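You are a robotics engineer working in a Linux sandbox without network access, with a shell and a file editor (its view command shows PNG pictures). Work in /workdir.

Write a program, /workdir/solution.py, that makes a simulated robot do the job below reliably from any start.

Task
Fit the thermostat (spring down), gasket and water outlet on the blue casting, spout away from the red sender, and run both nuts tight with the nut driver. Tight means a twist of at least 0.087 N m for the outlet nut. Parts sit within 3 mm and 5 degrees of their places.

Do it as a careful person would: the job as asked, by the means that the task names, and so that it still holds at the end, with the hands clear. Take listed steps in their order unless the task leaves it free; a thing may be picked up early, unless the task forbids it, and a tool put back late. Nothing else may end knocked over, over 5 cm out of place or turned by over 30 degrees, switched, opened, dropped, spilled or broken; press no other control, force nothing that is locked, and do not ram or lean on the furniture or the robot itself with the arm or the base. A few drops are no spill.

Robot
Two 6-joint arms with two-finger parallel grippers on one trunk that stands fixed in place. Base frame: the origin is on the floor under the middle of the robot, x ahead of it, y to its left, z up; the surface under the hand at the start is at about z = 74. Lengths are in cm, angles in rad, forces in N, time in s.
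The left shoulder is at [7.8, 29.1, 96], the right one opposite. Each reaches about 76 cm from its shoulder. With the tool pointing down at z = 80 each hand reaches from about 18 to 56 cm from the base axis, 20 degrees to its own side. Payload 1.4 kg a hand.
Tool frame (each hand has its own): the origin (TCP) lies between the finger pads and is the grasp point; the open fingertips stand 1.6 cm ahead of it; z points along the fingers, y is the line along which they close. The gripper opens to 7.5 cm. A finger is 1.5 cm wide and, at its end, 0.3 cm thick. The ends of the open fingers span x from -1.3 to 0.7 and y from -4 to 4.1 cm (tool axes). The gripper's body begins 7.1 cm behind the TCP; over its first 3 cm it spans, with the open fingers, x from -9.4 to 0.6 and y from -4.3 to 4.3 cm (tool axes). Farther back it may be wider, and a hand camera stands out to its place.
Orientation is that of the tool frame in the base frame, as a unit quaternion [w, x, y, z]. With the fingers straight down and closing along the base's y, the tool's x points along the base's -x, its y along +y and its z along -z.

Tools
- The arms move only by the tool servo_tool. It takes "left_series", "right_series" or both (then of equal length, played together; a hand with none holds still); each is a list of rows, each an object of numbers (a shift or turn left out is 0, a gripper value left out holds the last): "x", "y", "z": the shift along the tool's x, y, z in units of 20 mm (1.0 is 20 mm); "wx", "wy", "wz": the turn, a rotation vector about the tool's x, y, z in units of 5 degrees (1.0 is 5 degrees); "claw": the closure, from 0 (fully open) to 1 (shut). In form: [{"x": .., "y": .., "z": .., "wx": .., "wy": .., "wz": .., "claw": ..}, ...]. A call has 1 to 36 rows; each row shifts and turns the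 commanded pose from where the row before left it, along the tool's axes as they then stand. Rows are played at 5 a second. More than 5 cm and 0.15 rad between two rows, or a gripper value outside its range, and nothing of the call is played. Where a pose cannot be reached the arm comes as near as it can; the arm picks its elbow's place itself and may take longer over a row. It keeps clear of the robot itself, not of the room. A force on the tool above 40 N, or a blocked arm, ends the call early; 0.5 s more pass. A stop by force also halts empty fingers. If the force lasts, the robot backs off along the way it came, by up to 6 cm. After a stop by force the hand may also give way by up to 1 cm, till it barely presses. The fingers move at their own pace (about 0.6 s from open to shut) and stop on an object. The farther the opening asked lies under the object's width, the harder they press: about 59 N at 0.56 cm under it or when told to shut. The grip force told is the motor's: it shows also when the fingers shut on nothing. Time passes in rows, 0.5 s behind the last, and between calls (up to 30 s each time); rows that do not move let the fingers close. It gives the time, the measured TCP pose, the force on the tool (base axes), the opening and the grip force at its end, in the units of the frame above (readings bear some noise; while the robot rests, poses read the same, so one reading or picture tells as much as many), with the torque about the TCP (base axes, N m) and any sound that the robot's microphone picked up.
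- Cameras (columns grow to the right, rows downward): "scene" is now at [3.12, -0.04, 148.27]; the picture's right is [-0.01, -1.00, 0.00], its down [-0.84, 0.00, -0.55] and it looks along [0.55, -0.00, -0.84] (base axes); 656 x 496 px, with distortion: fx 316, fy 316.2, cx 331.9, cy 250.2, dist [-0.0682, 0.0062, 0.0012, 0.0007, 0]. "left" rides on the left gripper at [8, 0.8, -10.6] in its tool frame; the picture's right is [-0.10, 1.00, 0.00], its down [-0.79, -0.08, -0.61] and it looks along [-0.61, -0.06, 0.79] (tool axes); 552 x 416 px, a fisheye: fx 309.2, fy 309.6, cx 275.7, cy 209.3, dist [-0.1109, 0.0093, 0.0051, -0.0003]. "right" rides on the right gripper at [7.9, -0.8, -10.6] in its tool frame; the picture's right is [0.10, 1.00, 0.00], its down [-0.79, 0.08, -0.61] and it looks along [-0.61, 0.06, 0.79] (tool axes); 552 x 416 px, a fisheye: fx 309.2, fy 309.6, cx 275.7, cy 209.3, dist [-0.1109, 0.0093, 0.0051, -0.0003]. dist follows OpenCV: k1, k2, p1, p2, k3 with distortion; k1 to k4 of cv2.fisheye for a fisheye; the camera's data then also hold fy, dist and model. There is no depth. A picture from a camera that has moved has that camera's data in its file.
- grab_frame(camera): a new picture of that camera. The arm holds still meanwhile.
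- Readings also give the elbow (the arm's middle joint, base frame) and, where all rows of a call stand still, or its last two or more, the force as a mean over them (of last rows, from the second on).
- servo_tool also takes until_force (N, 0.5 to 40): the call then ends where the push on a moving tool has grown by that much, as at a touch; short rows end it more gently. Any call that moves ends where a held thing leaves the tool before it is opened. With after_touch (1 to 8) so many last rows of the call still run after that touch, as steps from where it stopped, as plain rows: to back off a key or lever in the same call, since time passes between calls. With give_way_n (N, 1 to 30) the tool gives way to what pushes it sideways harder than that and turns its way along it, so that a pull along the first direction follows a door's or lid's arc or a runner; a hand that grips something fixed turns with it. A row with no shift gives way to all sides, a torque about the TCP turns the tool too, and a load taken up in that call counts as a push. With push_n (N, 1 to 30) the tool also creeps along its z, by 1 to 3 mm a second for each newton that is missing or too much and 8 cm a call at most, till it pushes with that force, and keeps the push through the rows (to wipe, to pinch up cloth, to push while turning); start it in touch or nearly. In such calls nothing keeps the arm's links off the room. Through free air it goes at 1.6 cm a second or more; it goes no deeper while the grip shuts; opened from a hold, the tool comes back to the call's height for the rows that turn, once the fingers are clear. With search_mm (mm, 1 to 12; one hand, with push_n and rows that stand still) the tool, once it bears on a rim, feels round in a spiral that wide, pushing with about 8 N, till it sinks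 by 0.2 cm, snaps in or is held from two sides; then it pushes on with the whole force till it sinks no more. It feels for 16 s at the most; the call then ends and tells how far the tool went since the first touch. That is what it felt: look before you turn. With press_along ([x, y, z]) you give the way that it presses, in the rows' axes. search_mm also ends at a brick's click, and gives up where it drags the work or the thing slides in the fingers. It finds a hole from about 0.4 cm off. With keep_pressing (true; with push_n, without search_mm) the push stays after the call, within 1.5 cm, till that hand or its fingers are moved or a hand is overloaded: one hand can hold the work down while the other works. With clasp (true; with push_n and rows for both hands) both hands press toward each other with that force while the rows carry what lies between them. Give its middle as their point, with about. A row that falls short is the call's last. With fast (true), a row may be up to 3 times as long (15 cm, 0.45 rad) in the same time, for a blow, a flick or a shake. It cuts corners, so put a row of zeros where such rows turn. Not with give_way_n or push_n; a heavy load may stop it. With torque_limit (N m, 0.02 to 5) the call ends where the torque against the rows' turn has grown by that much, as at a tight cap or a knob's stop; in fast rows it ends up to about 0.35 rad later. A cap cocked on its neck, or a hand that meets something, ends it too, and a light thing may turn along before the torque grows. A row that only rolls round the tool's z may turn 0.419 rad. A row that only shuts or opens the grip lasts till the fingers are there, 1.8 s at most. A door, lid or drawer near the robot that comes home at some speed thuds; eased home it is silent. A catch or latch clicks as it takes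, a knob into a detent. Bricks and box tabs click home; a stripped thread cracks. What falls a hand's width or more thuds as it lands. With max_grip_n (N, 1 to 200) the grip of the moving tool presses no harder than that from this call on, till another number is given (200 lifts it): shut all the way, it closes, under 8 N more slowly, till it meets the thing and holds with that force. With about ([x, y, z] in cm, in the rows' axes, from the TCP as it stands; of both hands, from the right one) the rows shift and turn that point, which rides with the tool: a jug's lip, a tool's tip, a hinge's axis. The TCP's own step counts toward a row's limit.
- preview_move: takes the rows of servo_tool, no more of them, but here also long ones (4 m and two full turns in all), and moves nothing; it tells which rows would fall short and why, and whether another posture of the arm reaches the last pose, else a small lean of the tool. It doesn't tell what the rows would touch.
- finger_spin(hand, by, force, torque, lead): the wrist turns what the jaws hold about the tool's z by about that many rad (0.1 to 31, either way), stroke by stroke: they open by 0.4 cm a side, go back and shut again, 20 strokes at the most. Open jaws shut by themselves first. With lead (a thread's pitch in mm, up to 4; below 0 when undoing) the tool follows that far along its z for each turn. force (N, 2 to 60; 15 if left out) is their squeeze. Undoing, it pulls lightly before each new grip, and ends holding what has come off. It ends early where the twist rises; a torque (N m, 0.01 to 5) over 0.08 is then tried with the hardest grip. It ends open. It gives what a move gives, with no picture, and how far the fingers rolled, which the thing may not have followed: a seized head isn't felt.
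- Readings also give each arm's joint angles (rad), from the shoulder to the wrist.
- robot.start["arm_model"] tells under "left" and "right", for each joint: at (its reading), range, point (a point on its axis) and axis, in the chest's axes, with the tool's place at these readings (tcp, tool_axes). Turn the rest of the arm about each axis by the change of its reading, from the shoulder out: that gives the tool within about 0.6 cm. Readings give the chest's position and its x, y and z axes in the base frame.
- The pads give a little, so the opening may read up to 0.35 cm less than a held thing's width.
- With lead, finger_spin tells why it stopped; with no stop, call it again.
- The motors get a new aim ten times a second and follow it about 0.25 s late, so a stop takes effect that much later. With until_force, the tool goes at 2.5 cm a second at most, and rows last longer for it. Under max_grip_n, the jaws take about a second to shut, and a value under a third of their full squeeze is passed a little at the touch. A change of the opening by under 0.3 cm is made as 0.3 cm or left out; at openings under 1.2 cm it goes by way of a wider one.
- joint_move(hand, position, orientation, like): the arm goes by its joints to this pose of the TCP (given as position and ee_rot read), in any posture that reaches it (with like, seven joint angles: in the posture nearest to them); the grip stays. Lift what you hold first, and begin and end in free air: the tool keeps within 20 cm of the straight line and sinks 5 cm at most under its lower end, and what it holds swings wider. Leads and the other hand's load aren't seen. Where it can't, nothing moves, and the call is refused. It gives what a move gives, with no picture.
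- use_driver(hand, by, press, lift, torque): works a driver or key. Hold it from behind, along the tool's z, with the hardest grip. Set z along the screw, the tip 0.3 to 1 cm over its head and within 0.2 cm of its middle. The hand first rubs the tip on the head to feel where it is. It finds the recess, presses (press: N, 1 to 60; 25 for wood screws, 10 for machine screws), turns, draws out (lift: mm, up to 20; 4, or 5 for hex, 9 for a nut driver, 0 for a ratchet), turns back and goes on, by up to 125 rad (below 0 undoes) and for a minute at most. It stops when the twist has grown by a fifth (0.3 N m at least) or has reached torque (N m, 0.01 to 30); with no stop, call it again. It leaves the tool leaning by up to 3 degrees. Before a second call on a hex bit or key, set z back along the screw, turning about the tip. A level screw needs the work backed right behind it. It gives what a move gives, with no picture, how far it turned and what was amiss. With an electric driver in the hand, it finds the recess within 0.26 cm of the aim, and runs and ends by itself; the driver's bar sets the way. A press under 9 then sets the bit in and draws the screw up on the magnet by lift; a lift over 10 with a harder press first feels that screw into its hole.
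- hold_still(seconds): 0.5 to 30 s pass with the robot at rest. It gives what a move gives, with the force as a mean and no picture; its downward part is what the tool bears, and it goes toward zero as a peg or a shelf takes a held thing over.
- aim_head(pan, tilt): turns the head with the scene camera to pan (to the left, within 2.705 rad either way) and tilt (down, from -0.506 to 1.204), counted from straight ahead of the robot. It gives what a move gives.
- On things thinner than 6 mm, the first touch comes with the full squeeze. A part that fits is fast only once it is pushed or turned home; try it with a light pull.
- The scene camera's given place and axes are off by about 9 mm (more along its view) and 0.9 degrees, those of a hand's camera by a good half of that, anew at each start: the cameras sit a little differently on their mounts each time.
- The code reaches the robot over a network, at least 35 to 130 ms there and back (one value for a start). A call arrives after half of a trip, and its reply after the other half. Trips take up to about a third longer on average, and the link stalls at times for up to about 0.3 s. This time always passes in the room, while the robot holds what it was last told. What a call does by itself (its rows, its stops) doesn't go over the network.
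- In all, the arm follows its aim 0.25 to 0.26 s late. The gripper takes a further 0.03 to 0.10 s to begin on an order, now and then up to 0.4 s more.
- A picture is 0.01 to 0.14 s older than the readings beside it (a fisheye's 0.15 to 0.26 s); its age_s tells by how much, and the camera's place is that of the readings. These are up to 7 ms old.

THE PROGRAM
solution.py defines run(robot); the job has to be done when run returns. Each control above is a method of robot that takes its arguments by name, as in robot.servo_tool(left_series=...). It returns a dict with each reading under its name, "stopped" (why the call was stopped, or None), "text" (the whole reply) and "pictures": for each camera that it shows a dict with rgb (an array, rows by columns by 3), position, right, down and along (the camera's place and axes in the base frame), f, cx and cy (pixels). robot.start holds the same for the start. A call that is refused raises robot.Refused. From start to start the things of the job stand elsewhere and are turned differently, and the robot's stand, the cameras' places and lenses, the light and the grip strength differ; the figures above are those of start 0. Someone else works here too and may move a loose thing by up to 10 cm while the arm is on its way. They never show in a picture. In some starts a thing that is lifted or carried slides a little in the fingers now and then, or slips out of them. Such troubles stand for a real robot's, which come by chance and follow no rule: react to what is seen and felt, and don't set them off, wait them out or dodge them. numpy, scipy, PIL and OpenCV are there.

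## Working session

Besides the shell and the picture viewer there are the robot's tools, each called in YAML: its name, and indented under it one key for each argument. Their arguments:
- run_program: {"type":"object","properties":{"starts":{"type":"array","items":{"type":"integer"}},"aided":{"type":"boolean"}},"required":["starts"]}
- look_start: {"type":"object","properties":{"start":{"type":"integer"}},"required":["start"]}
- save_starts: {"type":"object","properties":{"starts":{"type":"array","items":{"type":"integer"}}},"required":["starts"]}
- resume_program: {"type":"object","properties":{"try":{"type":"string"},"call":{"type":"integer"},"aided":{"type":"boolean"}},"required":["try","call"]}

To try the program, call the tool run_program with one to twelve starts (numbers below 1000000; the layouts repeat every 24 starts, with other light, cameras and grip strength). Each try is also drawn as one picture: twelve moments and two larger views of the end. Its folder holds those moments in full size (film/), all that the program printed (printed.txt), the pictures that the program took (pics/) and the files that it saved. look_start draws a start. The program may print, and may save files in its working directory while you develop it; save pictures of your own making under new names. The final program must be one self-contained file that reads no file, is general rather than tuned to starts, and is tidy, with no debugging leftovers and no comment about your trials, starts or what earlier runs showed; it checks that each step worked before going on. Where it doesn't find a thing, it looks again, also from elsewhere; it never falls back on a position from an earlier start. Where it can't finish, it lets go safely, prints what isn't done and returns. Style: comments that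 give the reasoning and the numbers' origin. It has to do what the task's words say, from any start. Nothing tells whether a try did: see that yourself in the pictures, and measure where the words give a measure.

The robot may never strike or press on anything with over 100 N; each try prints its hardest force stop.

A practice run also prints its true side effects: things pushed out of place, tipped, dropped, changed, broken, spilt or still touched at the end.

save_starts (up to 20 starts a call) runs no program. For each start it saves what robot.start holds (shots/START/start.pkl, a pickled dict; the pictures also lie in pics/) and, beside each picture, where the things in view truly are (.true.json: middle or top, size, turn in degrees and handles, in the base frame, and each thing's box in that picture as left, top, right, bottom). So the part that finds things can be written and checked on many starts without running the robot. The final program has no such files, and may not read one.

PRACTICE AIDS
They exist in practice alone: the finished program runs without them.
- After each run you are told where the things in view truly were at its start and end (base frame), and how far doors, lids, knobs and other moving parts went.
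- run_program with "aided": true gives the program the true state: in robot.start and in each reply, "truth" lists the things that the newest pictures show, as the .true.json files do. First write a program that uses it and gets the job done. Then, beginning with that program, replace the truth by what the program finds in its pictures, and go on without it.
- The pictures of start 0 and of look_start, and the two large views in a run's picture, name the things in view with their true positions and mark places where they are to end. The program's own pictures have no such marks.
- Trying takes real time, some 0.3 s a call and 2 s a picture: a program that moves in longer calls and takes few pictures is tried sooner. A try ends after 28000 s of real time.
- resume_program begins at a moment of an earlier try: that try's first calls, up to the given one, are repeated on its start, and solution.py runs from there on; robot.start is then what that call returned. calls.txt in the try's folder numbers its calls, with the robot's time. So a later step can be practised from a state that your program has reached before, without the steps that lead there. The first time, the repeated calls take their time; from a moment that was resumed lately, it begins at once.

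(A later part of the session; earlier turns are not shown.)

```bash
cd /workdir && wc -l src/*.py devtools.py && cat src/00_head.py src/10_geometry.py src/30_models.py
```

```text
     7 src/00_head.py
   155 src/10_geometry.py
   437 src/20_vision.py
   136 src/30_models.py
    65 src/40_estimate.py
   227 src/50_hand.py
   177 src/55_things.py
   223 src/60_bench.py
   298 src/70_handling.py
   312 src/80_job.py
    17 src/90_run.py
   149 devtools.py
  2203 total
"""Fit the thermostat, gasket and water outlet on the casting, and tighten both nuts with the nut driver.

The arms are soft and their readings miss the true hand by degrees, so everything is steered by the hand cameras. Each
picture is matched against the outlines of the board and casting, which tells where the hand truly is, and against the
outline of the part, which tells where that lies or how it sits in the fingers. The last millimetres are found by feel.
Every step ends with a look or a reading that shows whether it worked, and is done again if it did not.
"""
from contextlib import suppress
from functools import cached_property
from itertools import product

import cv2
import numpy as np
from scipy.spatial import ConvexHull
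from scipy.spatial.transform import Rotation

DEG = np.pi / 180
X, Y, Z = np.eye(3)


class Failed(Exception):
    """A step could not be done."""


# ---------------------------------------------------------------- poses (4 x 4 matrices, cm)

def unit(v):
    v = np.asarray(v, float)
    return v / (np.linalg.norm(v, axis=-1, keepdims=True) + 1e-12)


def frame(p=(0, 0, 0), rot=None):
    t = np.eye(4)
    t[:3, 3] = p
    if rot is not None:
        t[:3, :3] = rot
    return t


def shift(x, y, z):
    return frame((x, y, z))


def turn(axis, angle=1.0):
    return frame(rot=cv2.Rodrigues(np.asarray(axis, float) * angle)[0])


def rotvec(t):
    return Rotation.from_matrix(t[:3, :3]).as_rotvec()


def inv(t):
    return frame(-t[:3, :3].T @ t[:3, 3], t[:3, :3].T)


def apply(t, points):
    return np.asarray(points, float) @ t[:3, :3].T + t[:3, 3]


def screw(v):
    """The pose that shifts by v[:3] and turns by the rotation vector v[3:]."""
    return frame(v[:3], cv2.Rodrigues(np.asarray(v[3:], float))[0])


def unscrew(t):
    return np.r_[t[:3, 3], rotvec(t)]


def about(point, t):
    """The motion t, taken about a point instead of the origin."""
    return frame(point) @ t @ frame(-np.asarray(point, float))


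def blend(a, b, s):
    return frame(a[:3, 3] + s * (b[:3, 3] - a[:3, 3]), (a @ turn(rotvec(inv(a) @ b), s))[:3, :3])


def gap(a, b):
    """Distance and angle between two poses."""
    return np.linalg.norm(a[:3, 3] - b[:3, 3]), np.linalg.norm(rotvec(inv(a) @ b))


def wrap(angle, period=2 * np.pi):
    return (angle + period / 2) % period - period / 2


def yaw_of(t):
    return np.arctan2(t[1, 0] - t[0, 1], t[0, 0] + t[1, 1])


def tilt_of(t):
    return np.arccos(np.clip(t[2, 2], -1, 1))


DOWN = np.diag([-1.0, 1.0, -1.0, 1.0])


def tool_pose(point, heading, lean):
    """Fingers down at a point, then leaning so that they point along the heading; the jaws stay level."""
    return frame(point) @ turn(Z, heading) @ turn(Y, -lean) @ DOWN


class Linkage:
    """Closed-form kinematics of one arm. Its angles are: base yaw, shoulder, elbow, wrist pitch, wrist swing, roll."""

    def __init__(self, model, chest):
        used = [0, 1, 3, 4, 5, 6]
        at, limits = np.array(model['at'])[used], np.array(model['range'])[used]
        points, axes = np.array(model['point'])[used], unit(np.array(model['axis'])[used])
        # Turn the model into the posture with the upper arm upright and the tool down; read the links off there.
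        home = np.array([0, 0, 1, 1, 1, 0]) * np.pi / 2
        t = frame(chest)
        for i in range(6):
            step = about(points[i], turn(axes[i], home[i] - at[i]))
            points[i], axes[i] = apply(t, points[i]), t[:3, :3] @ axes[i]
            t = t @ step
        tcp = apply(t, model['tcp'])
        wrist = np.r_[points[5, :2], points[4, 2]]
        self.root = np.r_[points[0, :2], points[1, 2]]
        self.offset = points[1, 0] - points[0, 0]
        self.upper = points[2, 2] - points[1, 2]
        fore = points[3] - points[2]
        self.fore, self.bend = np.hypot(fore[0], fore[2]), np.arctan2(fore[0], fore[2])
        self.drop = points[3, 2] - wrist[2]
        self.wrist = (wrist - tcp) * [-1, 0, -1]
        signs = np.sign((axes * [Z, Y, Y, Y, X, Z]).sum(1))
        self.limits = np.sort((limits - home[:, None]) * signs[:, None], axis=1)
        self.limits[2, 0] = max(self.limits[2, 0], 0.3 - self.bend)      # never a straight elbow

    def joints(self, q):
        """Shoulder, elbow, forearm's end and wrist."""
        pitch = np.array([q[1], q[1] + q[2] + self.bend, q[1] + q[2] + q[3] + np.pi])
        links = np.array([self.upper, self.fore, self.drop])
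        r = self.offset + np.r_[0, np.cumsum(links * np.sin(pitch))]
        return self.root + np.c_[r * np.cos(q[0]), r * np.sin(q[0]), np.r_[0, np.cumsum(links * np.cos(pitch))]]

    def forward(self, q):
        rot = (turn(Z, q[0]) @ turn(Y, q[1] + q[2] + q[3]) @ turn(X, q[4]) @ turn(Z, q[5]) @ DOWN)[:3, :3]
        return frame(self.joints(q)[3] - rot @ self.wrist, rot)

    def inverse(self, t):
        """Angles for one pose or a stack of them; nan where the arm is too short."""
        t = np.asarray(t)
        w = t[..., :3, :3] @ self.wrist + t[..., :3, 3] - self.root
        yaw = np.arctan2(w[..., 1], w[..., 0])
        c, s = np.cos(yaw)[..., None], np.sin(yaw)[..., None]
        m = t[..., :3, :3] * [-1, 1, -1]
        ahead, side, up = c * m[..., 0, :] + s * m[..., 1, :], c * m[..., 1, :] - s * m[..., 0, :], m[..., 2, :]
        pitch = np.arctan2(ahead[..., 2], up[..., 2])
        swing = -np.arcsin(np.clip(side[..., 2], -1, 1))
        roll = np.arctan2(side[..., 0], side[..., 1])
        r = np.hypot(w[..., 0], w[..., 1]) - self.offset + self.drop * np.sin(pitch)
        h = w[..., 2] + self.drop * np.cos(pitch)
        with np.errstate(invalid='ignore'):
            knee = np.arccos((r * r + h * h - self.upper ** 2 - self.fore ** 2) / (2 * self.upper * self.fore))
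        shoulder = np.arctan2(r, h) - np.arctan2(self.fore * np.sin(knee), self.upper + self.fore * np.cos(knee))
        elbow = knee - self.bend
        return np.stack([yaw, shoulder, elbow, pitch - shoulder - elbow, swing, roll], -1)

    def room(self, q):
        """How far (rad) the nearest joint is from its end; negative out of reach."""
        return np.nan_to_num(np.minimum(q - self.limits[:, 0], self.limits[:, 1] - q).min(-1), nan=-1.0)


# ---------------------------------------------------------------- the things of the job
# All sizes are in cm and were measured by fitting these outlines to close pictures. The board's frame has
# its origin in the middle of the casting's face, x away from the red sender and y along the two studs.

TABLE, BOARD_TOP = -7.0, -5.5
FACE = 74 - TABLE          # the face's height in the base frame: the table is at about 74
STUD_Y, STUD_TOP = 4.6, 1.55
GASKET_THICK, FLANGE_THICK, NUT_HIGH = 0.15, 0.7, 0.88
HOLDER = np.array([-3.5, -29.0, -2.5])
SEAT = -0.2
SPOUT = shift(0.8, 0, 3.55) @ turn(Y, 1.08)       # in the outlet's frame; z runs along it
NUT_STARTED = STUD_TOP + NUT_HIGH / 2 - 0.11      # a nut sinks 0.11 cm onto the stud's chamfer before the thread takes it
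NUT_TIGHT = GASKET_THICK + FLANGE_THICK + NUT_HIGH / 2


def lozenge(z):
    return np.vstack([ring(3.7, z, 48), ring(1.2, z) + STUD_Y * Y, ring(1.2, z) - STUD_Y * Y])


def lozenge_line(z):
    points = lozenge(z)
    return points[ConvexHull(points[:, :2]).vertices]


def pillow(x, y, low, high, r):
    """A box with rounded edges."""
    ball = lathe([(r * np.cos(a), r * np.sin(a)) for a in np.radians([-90, -50, -15, 15, 50, 90])], 8, np.pi / 8)
    return (box((r - x, x - r), (r - y, y - r), (low + r, high - r))[:, None] + ball).reshape(-1, 3)


def make_board():
    s = Shape(0.3).solid(box((-10, 20), (-34, 34), (TABLE, BOARD_TOP)), WOOD, True, 0.8)
    s.line(box((-9.55, -7.9), (-8.5, 8.5), [BOARD_TOP])[[0, 2, 3, 1]], Z, DARK)             # the label
    for side in (-1, 1):                                                                  # cleats, rails, pegs
        s.solid(box((side * 4.6, side * 5.75), (-5.6, 5.6), (BOARD_TOP, -4.9)), BROWN, True)
        s.solid(box((-2.7, 2.7), (side * 8.1, side * 9.27), (BOARD_TOP, -4.9)), BROWN, True)
        s.solid(box((2.5, 10.5), (22 + side * 2.15, 22 + side * 2.65), (BOARD_TOP, -4.7)), BROWN, True)
        s.solid(lathe([(0.3, BOARD_TOP), (0.3, -5.0)], 8) + [-4.7, -17.5 + 2.5 * side, 0])
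    for middle, half, hole in ((np.array([-3.5, 19, -2.7]), 2.6, 1.9), (HOLDER, 2.0, 0.86)):  # two blocks with holes
        s.solid(box((-half, half), (-half, half), (BOARD_TOP - middle[2], 0)) + middle, BROWN, True)
        s.line(ring(hole) + middle, Z, ANY)
    return s


def make_casting(bare):
    s = Shape(0.2).solid(pillow(4.5, 8.0, BOARD_TOP, -4.35, 0.3), BLUE, step=0.3)
    s.solid(pillow(3.9, 6.87, BOARD_TOP, -3.0, 0.5), ANY, step=0.3)
    for profile, n, paint in (([(0.95, 3.5), (0.95, 4.6)], 6, BRASS), ([(0.7, 4.6), (0.7, 5.85)], 16, RED)):
        s.solid(apply(turn(Y, -np.pi / 2), lathe(profile, n, np.pi / 6)) - 2.0 * Z, paint)  # the sender
    s.solid(apply(turn(X, -np.pi / 2), lathe([(0.8, 5.6), (0.8, 9.9)], 16)) - 2.05 * Z, BRASS)
    s.solid(np.vstack([lozenge(-3.2), lozenge(0)]), ANY, True)
    if bare:
        s.line(ring(2.8, 0, 48), Z, BLUE).line(ring(1.85, SEAT, 48), Z, ANY)
    for side in (-1, 1):
        s.solid(lathe([(0.29, 0), (0.28, 1.47), (0.2, STUD_TOP)], 12) + side * STUD_Y * Y, ANY, step=0.1)
    return s


def make_thermostat():
    """The origin is in the underside of the flange; the spring hangs below."""
    s = Shape(0.1).solid(lathe([(1.27, -2.2), (1.27, 0)]), ANY)
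    s.solid(lathe([(0.5, -2.5), (1.8, 0)]))
    s.solid(lathe([(2.66, 0), (2.69, 0.14)], 48), BRASS)
    s.solid(lathe([(1.55, 0.14), (1.55, 1.06)], 32), ANY, True)
    return s.solid(lathe([(1.0, 1.06), (0.5, 1.8)], 8))


def make_gasket():
    s = Shape(0.12)
    for part in np.array_split(np.arange(48), 8):
        a = np.r_[part, part[-1] + 1] * np.pi / 24
        rays = np.c_[np.cos(a), np.sin(a), 0 * a]
        planes = ConvexHull(lozenge(0)[:, :2]).equations
        outer = 1 / (rays[:, :2] @ planes[:, :2].T / -planes[:, 2]).max(1)
        flat = np.vstack([rays * 2.55, rays * outer[:, None] * 0.97])
        s.solid(np.vstack([flat + 0.05 * Z, flat + 0.1 * Z]))
    s.line(lozenge_line(GASKET_THICK / 2), Z, GREEN).line(ring(2.36, GASKET_THICK / 2, 48), Z, GREEN, flip=True)
    for side in (-1, 1):
        s.line(ring(0.33, GASKET_THICK / 2, 16) + side * STUD_Y * Y, Z, GREEN, flip=True)
    return s


def make_outlet():
    """The origin is in the underside of the flange; the spout points along x."""
    s = Shape(0.15).solid(np.vstack([lozenge(0), lozenge(FLANGE_THICK)]), GREY, True)
    for side in (-1, 1):
        s.line(ring(0.35, FLANGE_THICK, 16) + side * STUD_Y * Y, Z, ANY)
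    s.solid(lathe([(2.61, FLANGE_THICK), (2.61, 2.45), (2.36, 3.2), (1.9, 3.6), (1.0, 3.95)], 32), ANY)
    s.solid(apply(SPOUT, lathe([(1.47, 0), (1.47, 5.5)])), GREY)
    return s.solid(apply(SPOUT, lathe([(1.47, 4.75), (1.63, 5.08), (1.47, 5.54)])), GREY)


def make_nut():
    """The origin is in its middle; two flats face along y."""
    s = Shape(0.06).solid(lathe([(0.585, -NUT_HIGH / 2), (0.585, NUT_HIGH / 2)], 6), BRASS, True)
    return s.line(ring(0.32, NUT_HIGH / 2, 16), Z, ANY).line(ring(0.32, -NUT_HIGH / 2, 16), -Z, ANY)


def make_driver(paint):
    """The origin is in the mouth of the socket. The socket's flats and the handle's best grip face along y."""
    s = Shape(0.12).solid(lathe([(0.77, 0), (0.77, 0.77)]), ANY, True)      # up to its dark groove
    s.solid(lathe([(0.77, 0.85), (0.77, 1.86)]), ANY, True).solid(lathe([(0.76, 1.86), (0.43, 2.25)]), ANY)
    s.solid(lathe([(0.43, 2.0), (0.43, 4.1)], 12), ANY)
    return s.solid(lathe([(0.87, 3.98), (1.64, 4.74), (1.64, 9.23), (1.22, 9.83)], 6, np.pi / 6), paint)


# A finger is a wedge with a flat front at x = 0.72: its thickness and its rear edge along the tool's z.
FINGER_Z = np.array([1.6, 0.6, -0.4, -1.4, -2.4, -3.4, -4.4, -5.4, -6.2])
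FINGER_THICK = np.array([0.28, 0.4, 0.56, 0.75, 1.16, 1.57, 1.99, 2.4, 2.49])
FINGER_BACK = np.array([-0.75, -1.43, -2.23, -2.86, -3.5, -4.17, -4.88, -6.1, -8.0])


def make_fingers(opening):
    """Both fingers in the tool's frame. Only the edges that the hand's own camera sees well are noted."""
    s = Shape(0.1)
    for side in (-1, 1):
        outer = np.c_[np.full(9, 0.72), side * (opening / 2 + FINGER_THICK), FINGER_Z]
        inner = np.c_[np.full(9, 0.72), np.full(9, side * (opening / 2 + 0.08)), FINGER_Z]
        rear = np.c_[FINGER_BACK, inner[:, 1], FINGER_Z]
        for part in (slice(0, 4), slice(3, 9)):
            s.solid(np.vstack([outer[part], inner[part], rear[part], rear[part] + side * 0.2 * Y]))
        for line in (outer, rear[:7], np.array([inner[0], rear[0]]), np.array([outer[0], inner[0]])):
            s.line(line, unit([0.6, 0, -0.8]), ANY, closed=False)
    return s


def make_palm():
    return Shape().solid(box((-9.4, 0.9), (-6.5, 6.5), (-10.0, -6.3)))


BOARD, CASTING, BARE_CASTING = make_board(), make_casting(False), make_casting(True)
THERMOSTAT, GASKET, OUTLET, NUT, DRIVER = make_thermostat(), make_gasket(), make_outlet(), make_nut(), make_driver(BRASS)
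PALM = make_palm()
BARE_WOOD = box(np.arange(-7, 19), np.arange(-32, 33, 2), [BOARD_TOP + 0.05])
```

```bash
cd /workdir && cat src/55_things.py src/60_bench.py
```

```text
# ---------------------------------------------------------------- loose things

def degrees(*args):
    return np.arange(*args) * DEG


def spun(t, step):
    return np.array([t @ turn(Z, a) for a in degrees(0, 360, step)])


def spread_out(poses, balls):
    return np.einsum('nij,bj->nbi', poses[:, :3, :3], balls[:, :3]) + poses[:, None, :3, 3]


def pinches(point, depth, headings, leans):
    return [pinch(point, heading, lean, depth) for heading in headings for lean in leans]


def round_bar(pose, depth):
    """Pinches across a bar that runs along a pose's z, from every side."""
    across = pinches([0, 0, 0], depth, [0, np.pi], degrees(-30, 61, 15))
    return [side @ turn(Y, np.pi / 2) @ g for side in spun(pose, 15) for g in across]


def over_board(point):
    """How far inside the board's edge a point is."""
    return min(15 - abs(point[0] - 5), 34 - abs(point[1]))


def spread(pose, across, up, tilt, spin):
    """A covariance in a thing's own frame, from spreads along and about the board's axes."""
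    rot = np.kron(np.eye(2), pose[:3, :3])
    return rot.T @ np.diag(np.square([across, across, up, tilt, tilt, spin])) @ rot


class Thing:
    """A loose thing: how it looks, how it can lie and how it can be held.

    middle, size: the middle and about the least width of its patch of paint
    rests: the ways it can lie, as (tilt, the direction in its own frame that it has fallen to, headings to try);
        the first is the one to lay it in when it has fallen badly
    twins: turns in its own frame that leave it the same
    width, room: the jaws' opening on it, and how much more to come in; squeeze: their force
    weight: in N, from how far the arm sags with it"""

    def __init__(self, name, shape, paint, middle, size, rests, twins, width, room, squeeze, weight=0.0):
        self.name, self.shape, self.paint, self.middle, self.size = name, shape, paint, np.array(middle, float), size
        self.twins, self.width, self.room, self.open, self.squeeze = np.array(twins), width, room, width + room, squeeze
        self.weight, self.loosened = weight, width + 0.5      # the least opening that lets it go
        self.in_hand = shape
        self.corners = np.vstack([solid[3] for solid in shape.solids])
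        self.rests = [self.laid(turn(Z, a * DEG) @ turn(Y, tilt * DEG) @ turn(Z, -towards * DEG))
                      for tilt, towards, headings in rests for a in headings]
        ways = (np.array(self.rests)[:, None] @ self.twins).reshape(-1, 4, 4)
        self.ways = ways[np.unique(ways[:, 2, :3].round(2) + 0.0, axis=0, return_index=True)[1]]      # whatever the heading
        few = self.corners[np.unique(np.round(self.corners / 0.7), axis=0, return_index=True)[1]]
        self.balls = np.c_[few, np.zeros(len(few))]
        self.grasps, self.penalty, self.widths = np.zeros((0, 4, 4)), np.zeros(0), np.zeros(0)
        self.used = []                          # the grasps tried so far
        self.pose = self.goal = self.slack = self.home = None
        self.last = shift(-8, 0, 0)             # where it was last known to be
        self.fitted = self.turned = self.tight = False

    def belongs(self, goal, *slack):
        """Its place in the end, and how far from that it may seem to be: across, up, in tilt and in spin (degrees)."""
        self.goal, self.slack = goal, np.array(slack)
        return self

    def in_place(self):
        if self.pose is None:
            return False
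        off = inv(self.goal) @ self.like(self.pose, self.goal)
        return ([np.hypot(*off[:2, 3]), off[2, 3], tilt_of(off) / DEG, abs(yaw_of(off)) / DEG] < self.slack).all()

    def laid(self, pose):
        return raised(pose, -apply(pose, self.corners)[:, 2].min())

    def allow(self, grasps, penalty=0.0, width=None):
        """Add grasps (tool poses in its own frame), save those in which the open hand would be inside it."""
        width = width or self.width
        grasps, balls = np.array(grasps), hand_balls(width + self.room)
        grasps = grasps[(self.shape.clearance(spread_out(grasps, balls)) - balls[:, 3]).min(1) > 0]
        self.grasps = np.concatenate([self.grasps, grasps])
        self.penalty = np.r_[self.penalty, np.full(len(grasps), penalty)]
        self.widths = np.r_[self.widths, np.full(len(grasps), width)]
        return self

    def width_in(self, grasp):
        return self.widths[abs(self.grasps - grasp).sum((1, 2)).argmin()]

    def like(self, pose, other):
        """Of the poses that look the same as this one, the nearest to another."""
        twins = pose @ self.twins
        return twins[np.einsum('nij,ij->n', twins[:, :3, :3], other[:3, :3]).argmax()]

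    def guesses(self, view, masked, scenery):
        """Resting poses, with scores, on the patches of its paint that are not masked."""
        found = []
        middles = np.array([apply(rest, self.middle) for rest in self.rests])
        for uv in view.patches(self.paint, self.size, masked):
            for level, height in ((a, b) for a in LEVELS for b in set(middles[:, 2].round(2))):
                place = view.on_level(uv, level + height)[0]
                room = scenery.clearance(np.vstack([ring(0.5 * self.size, level - 0.1, 8), (level + 0.3) * Z]) + place * [1, 1, 0])
                borne, free = level == TABLE or room[:-1].min() < 0, room[-1] > 0 or over_board(place) < 0.5 * self.size
                if borne and free:
                    found += [sweep(self.shape, frame(place - middle) @ rest, view, self.paint, 0.7 * self.size)
                              for rest, middle in zip(self.rests, middles) if middle[2].round(2) == height]
        return found


# The heights of all that a thing can lie on: table, board, cleats, the casting's two ledges, blocks, face and flange.
LEVELS = (TABLE, BOARD_TOP, -4.9, -4.35, -3.0, -2.6, 0, GASKET_THICK + FLANGE_THICK)
MAKESHIFT = 3.0      # the penalty of a grasp that only serves to lay a thing down better
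FALLEN = 2.0         # and of one that only serves to stand the driver in its holder


def make_nut_thing(side):
    nut = Thing('nut', NUT, BRASS, [0, 0, 0], 0.5, [(0, 0, (0, 20, 40)), (90, 90, range(0, 180, 30))],
                [*spun(np.eye(4), 60), *spun(turn(X, np.pi), 60)], 1.0, 1.1, 30)
    # Next to the board's edge there is only room for fingers that are set back or come at an angle to the flats;
    # the closing pads then turn the nut square.
    for askew in (0, -20, 20):
        for back in (0, 0.3, 0.55):
            grasps = [g for a in degrees(askew, 360 + askew, 60)
                      for g in pinches(apply(turn(Z, a), [-back, 0, 0]), 0.3, [a], degrees(0, 41, 8))]
            nut.allow(grasps, MAKESHIFT if back > 0.4 else 2 * back + 0.03 * abs(askew))
    # A nut on its side is taken across its corners, if need be only by its nearer end.
    lying = turn(Y, np.pi / 2) @ turn(Z, -np.pi / 2)
    for back, steepest in ((0, 40), (0.3, 40), (0.55, 32), (0.7, 16), (0.85, 16)):
        nut.allow([twin @ inv(lying) @ g for twin in nut.twins
                   for g in pinches([-back, 0, 0], 0.4, [0], degrees(-16, steepest + 1, 8))], MAKESHIFT + 3 * back)
    return nut.belongs(shift(0, side * STUD_Y, NUT_STARTED), 0.2, 0.3, 12, 180)


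def make_things():
    same, every = np.eye(4), range(0, 360, 20)
    thermostat = Thing('thermostat', THERMOSTAT, BRASS, [0, 0, 0], 2.0, [(56, 0, every), (0, 0, [0]), (146, 0, every)],
                       spun(same, 15), 3.1, 1.6, 40, 0.7)
    thermostat.allow(pinches([0, 0, 0.72], 0.45, degrees(0, 360, 15), degrees(-45, 61, 7.5)))
    thermostat.allow(round_bar(shift(0, 0, -1.5), 0.6), MAKESHIFT, 2.55)      # by its spring, when it is upside down
    thermostat.belongs(shift(0, 0, SEAT), 0.2, 0.13, 2.5, 180)
    # The gasket is taken by its wall, between the rails that hold it 0.8 cm above the board. Its thin edge sinks into
    # the pads, and a hard squeeze near their tips would push it out of them.
    gasket = Thing('gasket', GASKET, GREEN, [0, 0, 0], 3.0, [(0, 0, range(0, 180, 15))], spun(same, 180), 1.35, 1.0, 22)
    for a in np.r_[degrees(-20, 21, 10), degrees(160, 201, 10)]:
        gasket.allow(pinches(apply(turn(Z, a), [3.02, 0, 0.08]), 0.62, [a - 90 * DEG, a + 90 * DEG], degrees(0, 51, 7.5)))
    # One that has fallen is taken wherever its wall is free. Off a bare top it only comes on the very fingertips,
    # best on their whole width, and is then laid back on its rails.
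    for depth, leans, penalty in ((0.62, degrees(-10, 41, 10), 1.0), (0.1, [0], MAKESHIFT), (0.1, degrees(30, 61, 10), MAKESHIFT + 0.7)):
        for a in np.r_[degrees(-45, 46, 15), degrees(135, 226, 15)]:
            gasket.allow(pinches(apply(turn(Z, a), [3.05, 0, 0.08]), depth, [a - 90 * DEG, a + 90 * DEG], leans), penalty)
    gasket.belongs(same, 0.25, 0.22, 3.5, 4).home = shift(6.5, 22, -4.7)
    # Knocked over, the outlet lies on its spout's end or nearly upside down; the rests are those of its convex hull.
    fallen = [(tilt, towards, range(0, 360, 30)) for tilt, towards in ((62, 0), (67, 30), (67, -30), (143, 140), (143, -140))]
    outlet = Thing('outlet', OUTLET, GREY, [0.8, 0, 2.0], 3.6, [(0, 0, range(0, 360, 15))] + fallen, [same], 5.2, 1.6, 200, 1.6)
    outlet.allow(pinches([0, 0, 2.0], 0.95, degrees(0, 360, 10), degrees(0, 61, 7.5)))
    outlet.allow(pinches([0, 0, 2.0], 0.95, degrees(0, 360, 15), np.r_[degrees(-30, 0, 10), 70 * DEG]), MAKESHIFT)
    outlet.allow(round_bar(SPOUT @ shift(0, 0, 3.5), 0.6), MAKESHIFT, 3.05)
    outlet.belongs(shift(0, 0, GASKET_THICK), 0.25, 0.25, 3, 4)
    driver = Thing('nut driver', DRIVER, BRASS, [0, 0, 7.0], 2.4, [(0, 0, [0]), (90, 90, every)], spun(same, 60), 2.85, 2.3, 200, 1.2)
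    driver.allow(pinches([0, 0, 7.4], 2.0, degrees(0, 360, 60), degrees(10, 66, 5)))
    # A fallen driver is taken across its handle. Only with the hand leaning well towards the socket can it be stood up.
    lying = turn(Y, np.pi / 2) @ turn(Z, -np.pi / 2)
    for headings, leans, penalty in (([0], degrees(-30, -19, 5), FALLEN), ([0, np.pi], degrees(0, 41, 10), MAKESHIFT)):
        driver.allow([twin @ inv(lying) @ g for twin in driver.twins for g in pinches([7, 0, 0], 1.1, headings, leans)], penalty)
    # Next to the casting or far away it takes what there is: either end of the handle, askew, or leaning sideways.
    for along, askew, (roll, depth) in product((5.6, 7, 8.6), (0, -22, 22), ((0, 0.9), (-15, 0.6), (15, 0.6), (30, 0.3), (-30, 0.3))):
        grasps = [shift(along, 0, 0) @ turn(X, roll * DEG) @ g
                  for g in pinches([0, 0, 0], depth, degrees(askew, 360 + askew, 180), degrees(-15, 61, 15))]
        driver.allow([twin @ inv(lying) @ g for twin in driver.twins for g in grasps],
                     MAKESHIFT + 0.5 + 0.3 * abs(along - 6.5) + 0.03 * (abs(askew) + abs(roll)))
    # From close by, the handle's glossy rim mirrors the room rather than showing its paint.
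    driver.loosened, driver.in_hand = driver.open, make_driver(ANY)
    driver.home = driver.belongs(frame([*HOLDER[:2], BOARD_TOP]), 0.4, 0.6, 8, 180).goal
    return [thermostat, gasket, outlet, driver, make_nut_thing(1), make_nut_thing(-1)]


# ---------------------------------------------------------------- the bench: where things are, and getting about

# Places that the hand cameras are pointed at to see the whole bench; the later ones only when something is missing.
SURVEY = [(-9, 4), (-9, 21), (6, 6), (-9, -4), (-9, -21), (7, -16)]
OUTSKIRTS = [(10, -4), (8, 22), (8, -27), (-19, 12), (-19, -12), (-12, 34), (-12, -34)]
# Long moves stay above the tallest loose thing, since any of them may have been moved.
LOOSE_ZONE = Shape().solid(box((-30, 21), (-45, 45), (TABLE, 3.2)))


class Bench:
    """Both hands, where everything is, and moving among it."""

    def __init__(self, robot):
        self.robot = robot
        self.hands = [Hand(robot, 'left'), Hand(robot, 'right')]
        self.things = make_things()
        self.thermostat, self.gasket, self.outlet, self.driver, *self.nuts = self.things
        self.room = Shape()
        self.blind = 0        # pictures in a row that did not show the board in its place

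    def other(self, hand):
        return self.hands[hand is self.hands[0]]

    def holder(self, thing):
        return next((hand for hand in self.hands if hand.held is thing), None)

    def loose(self, but=()):
        for hand in self.hands:
            if hand.held:
                hand.held.pose = hand.load
        return sum((t.shape.placed(t.pose) for t in self.things if t.pose is not None and not t.fitted and t not in but), Shape())

    def scenery(self):
        """What stays put: the cameras find their own place by it."""
        fitted = [t.shape.placed(t.pose) for t in self.things if t.fitted]
        return sum(fitted, BOARD + (CASTING if fitted else BARE_CASTING))

    def all_but(self, *things):
        rest = [t.shape.placed(t.pose) for t in self.things if t.fitted and t not in things]
        return sum(rest, self.loose(things) + BOARD + CASTING)

    # -- finding things

    def find_board(self):
        """Find the board by the blue casting in the head's picture, and start the arms' estimates from it."""
        for hand in self.hands:
            if hand.estimate.foot is None:
                hand.swing([hand.rest])
            else:
                self.park(hand)
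        for pan, tilt in ((0, 1.0), (0.4, 0.9), (-0.4, 0.9), (0, 1.15)):
            self.robot.aim_head(pan=pan, tilt=tilt)
            view = View(self.robot.grab_frame(camera='scene')['pictures']['scene'])
            _, _, stats, middles = cv2.connectedComponentsWithStats((view.paint(BLUE, 2.0) > 0.5).astype(np.uint8))
            found = []
            for pixels, uv in zip(stats[1:, 4], middles[1:]):
                p = view.on_level(uv, FACE - 2.5)[0]
                # From the head the casting covers about 150 square cm.
                if 40 < pixels * (np.linalg.norm(p - view.eye) / view.focal[0]) ** 2 < 400 and np.hypot(*p[:2]) < 80:
                    for yaw in (0, -0.3, 0.3):
                        guess = shift(p[0] + 1.5, p[1], FACE) @ turn(Z, yaw)
                        guess = guess @ screw(search_paint(self.scenery(), guess, [view], [2, 2, 0.3, 0.01, 0.01, 0.12])[0])
                        found.append(fit_edges(self.scenery(), guess, [view], [1, 1, 1, 0.02, 0.02, 0.03], widest=3))
            best = max(found, key=lambda fit: fit.merit, default=None)
            if best and best.merit > 0.5:
                break
        else:
            raise Failed('the blue casting was not found')
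        # The head's view is least sure along its own direction, so slide along that to the known height.
        place = view.on_level(view.pixels(best.pose[:3, 3]), FACE)[0]
        board = frame((place + [*best.pose[:2, 3], FACE]) / 2) @ turn(Z, yaw_of(best.pose))
        for hand in self.hands:
            hand.estimate.place(board)
        self.blind = 0
        # The table, the instruction leaflet behind the board, and the robot's own beam.
        self.room = Shape().solid(box((-60, 60), (-90, 90), (TABLE - 9, TABLE))).solid(box((20.7, 40), (-23, 23), (TABLE, 25)))
        self.room += Shape().solid(box((0, 17), (-45, 45), (74, 93))).placed(inv(board))

    def look(self, hand):
        view = hand.look(self.scenery(), self.loose())
        self.blind = 0 if view.fit else self.blind + view.strange
        if self.blind > 1:
            raise Failed('the board is not where it was')
        return view

    def look_at(self, hand, point, unlike=None):
        """Go to where a point shows 17 cm beyond the fingertips, if need be well away from an earlier view; take a picture."""
        towards = point - apply(hand.estimate.base(), hand.arm.root)
        aside, lean = (a.ravel() for a in np.meshgrid(degrees(-45, 46, 15), degrees(0, 61, 7.5)))
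        poses = np.array([tool_pose(point, np.arctan2(towards[1], towards[0]) + a, b) @ shift(3, 0, -17)
                          for a, b in zip(aside, lean)])
        cost = self.costs(hand, poses, WIDEST, self.room + LOOSE_ZONE, 0) + aside ** 2 + 2 * lean ** 2
        if unlike:
            cost -= 0.15 * np.linalg.norm((poses @ hand.mount)[:, :3, 3] - unlike.eye, axis=1).clip(0, 14)
        if np.isinf(cost.min()):
            return None
        self.go(hand, poses[cost.argmin()], WIDEST)
        return self.look(hand)

    def look_from_afar(self, point, unlike=None):
        """The same, with the nearer hand that can."""
        hands = sorted(self.hands, key=lambda hand: np.linalg.norm(apply(hand.estimate.base(), hand.arm.root) - point))
        return self.look_at(hands[0], point, unlike) or self.look_at(hands[1], point, unlike)

    def survey(self):
        views = [self.look_at(self.hands[y < 0], np.array([x, y, BOARD_TOP])) for x, y in SURVEY]
        for thing in (self.driver, self.gasket, self.thermostat, self.outlet, *self.nuts):
            self.spot(thing, [view for view in views if view and view.fit])

    def spot(self, thing, views):
        """Find a thing in new pictures, wherever it lies; says whether they show it."""
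        others, taken, before = self.all_but(thing), self.loose([thing]), thing.pose
        # The casting's face and bolts are as grey as the outlet; otherwise only things of the same paint mislead.
        masked = others if thing.paint == GREY else taken + others.of_paint(thing.paint)
        guesses = sorted((g for view in views for g in thing.guesses(view, masked, others)), key=lambda g: -g[0])
        guesses = [pose for score, pose in guesses if score > 0.1 and taken.clearance(apply(pose, thing.middle)) > 0]
        known = [g for g in (before, thing.home) if g is not None]
        if thing is self.driver and before is None:
            known += [thing.home @ turn(Z, a * DEG) for a in (-20, 20)]
        if thing is self.gasket and before is None:
            known.append(raised(thing.goal, STUD_TOP))
        if before is None and gap(thing.last, thing.goal)[0] < 6:
            known.append(frame(thing.goal[:3, 3]) @ turn(Z, yaw_of(thing.last) * (thing.slack[3] > 90)))
        fits = [fit_edges(thing.shape, g, views, spread(g, 0.1 + 0.15 * thing.size, 0.04, 0.01, 0.2), others, widest=4)
                for g in guesses[:10 if thing in self.nuts else 5] + known]

        def worth(fit):
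            # Most things stand on the board or table, and most stay where they were.
            low = apply(fit.pose, thing.corners)[:, 2].min() < BOARD_TOP + 0.2
            stayed = before is not None and gap(fit.pose, before)[0] < 1.5
            return fit.merit + 0.03 * (abs(fit.pose[2, 2]) > 0.9) + 0.03 * low + 0.1 * stayed

        best = max(fits, default=None, key=worth)
        if best and not (thing is self.driver and tilt_of(best.pose) < 0.2) and (thing not in self.nuts or best.merit < 0.55):
            # It may lean on something, so free its height and tilt where that fits clearly better.
            tries = [(best.pose, 1, 3)] + [(g, 2.5, 16) for g in [best.pose] + known if best.merit < 0.6]
            free = max((locate(thing.shape, g, views, spread(g, 0.1 * thing.size * k, 0.15 * k, 0.08 * k, 0.1 * k), others, draws=n)
                        for g, k, n in tries), key=worth)
            best = free if free.merit > max(best.merit + 0.06, 0.65) else best
        if best is None or best.merit < 0.55:
            thing.pose = None
            return False
        stayed = before is not None and gap(thing.like(best.pose, before), before)[1] < 0.6
        thing.pose = thing.last = thing.like(best.pose, before) if stayed else best.pose
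        return True

    def find(self, thing):
        """Look for a lost thing from one place after another, beginning where it was."""
        near = thing.last[:3, 3]
        places = sorted(SURVEY + OUTSKIRTS, key=lambda p: np.linalg.norm(p - near[:2]))
        for point in [[*near[:2], min(near[2], 0)]] + [[*p, BOARD_TOP] for p in places]:
            view = self.look_from_afar(np.array(point))
            if view and view.fit and self.spot(thing, [view]):
                # If it leans on something, one picture leaves its distance open.
                seen, second = thing.pose, self.look_from_afar(apply(thing.pose, thing.middle), view)
                if second and second.fit and not self.spot(thing, [view, second]):
                    thing.pose = seen
                return
        raise Failed(f'the {thing.name} was not found')

    # -- getting about

    def clearances(self, poses, balls, obstacles):
        parts = np.array_split(np.asarray(poses), len(poses) // 200 + 1)
        return np.concatenate([(obstacles.clearance(spread_out(part, balls)) - balls[:, 3]).min(1) for part in parts])

    def travel(self, hand, target, opening=None):
        """Swing the arm to a pose, over whatever is in the way."""
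        balls = hand_balls(max(hand.opening, opening or 0))
        if hand.held:
            balls = np.vstack([balls, np.c_[apply(hand.grip, hand.held.balls[:, :3]), hand.held.balls[:, 3]]])
        obstacles = self.all_but(hand.held) + self.room

        def above(pose, height):
            """Higher up the arm reaches less far, so draw back as well where needed."""
            back = unit((apply(hand.estimate.base(), hand.arm.root) - pose[:3, 3]) * [1, 1, 0])
            angles = hand.estimate.angles(np.array([frame(s * back + height * Z) @ pose for s in np.arange(0, height + 1)]))
            good = np.flatnonzero(hand.arm.room(angles) > 0.01)
            return [angles[good[0]]] if height > 0.5 and len(good) else []

        goal = hand.estimate.angles(target)
        if hand.arm.room(goal) < 0:
            raise Failed(f'a pose is out of the {hand.side} arm\'s reach')
        ends = np.array([hand.pose, target])
        needed = min(1.5, self.clearances(ends, balls, obstacles).min() - 0.1)
        least = np.zeros(2)
        if gap(*ends)[0] > 9:
            least = np.maximum(0, LOOSE_ZONE.solids[0][3][:, 2].max() + 1 - (spread_out(ends, balls)[..., 2] - balls[:, 3]).min(1))
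        heights = sorted(((a, b) for a in (0, 4, 9, 15) for b in (0, 4, 9, 15)), key=sum)
        for a, b in [*(least + heights), *heights]:
            way = above(hand.pose, a) + above(target, b) + [goal]
            path = np.vstack([np.linspace(a, b, int(2 + 50 * abs(a - b).max())) for a, b in zip([hand.q] + way, way)])
            if self.clearances([hand.estimate.tool(q) for q in path], balls, obstacles).min() >= needed:
                return hand.swing(way, opening)
        raise Failed(f'no free way for the {hand.side} arm')

    def park(self, hand):
        if abs(hand.q - hand.rest).max() > 0.1:
            self.travel(hand, hand.estimate.tool(hand.rest))

    def go(self, hand, target, opening=None):
        self.park(self.other(hand))
        self.travel(hand, target, opening)

    def costs(self, hand, poses, opening, obstacles, hover=3.0):
        """How awkward each tool pose is, with the way down to it; infinite where it can't be had."""
        shape, poses = poses.shape[:-2], poses.reshape(-1, 4, 4)
        cost = np.zeros(len(poses))
        for height in (0, hover):
            q = hand.estimate.angles(raised(poses, height))
            # A nearly straight elbow makes the hand's place uncertain.
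            cost += np.where(hand.arm.room(q) > 0.06, 2 * np.maximum(0, 1.0 - q[:, 2] - hand.arm.bend) ** 2
                             + 0.03 * q[:, 5] ** 2 + 0.05 * q[:, 4] ** 2, np.inf)
        # Fingers that point upward or along the table are never of use.
        usable, free = np.isfinite(cost) & (poses[:, 2, 2] < -0.15), np.full(len(poses), -1.0)
        openings = np.broadcast_to(opening, shape).ravel()
        for opening in np.unique(openings[usable]):
            good, balls = usable & (openings == opening), hand_balls(opening)
            unlike, back = np.unique(poses[good].round(3), axis=0, return_inverse=True)
            free[good] = np.minimum(*[self.clearances(raised(unlike, h), balls, obstacles) for h in (0.35, hover)])[back.ravel()]
        return (cost + np.where(free > 0.1, 2 * np.maximum(0, 0.45 - free), np.inf)).reshape(shape)
```

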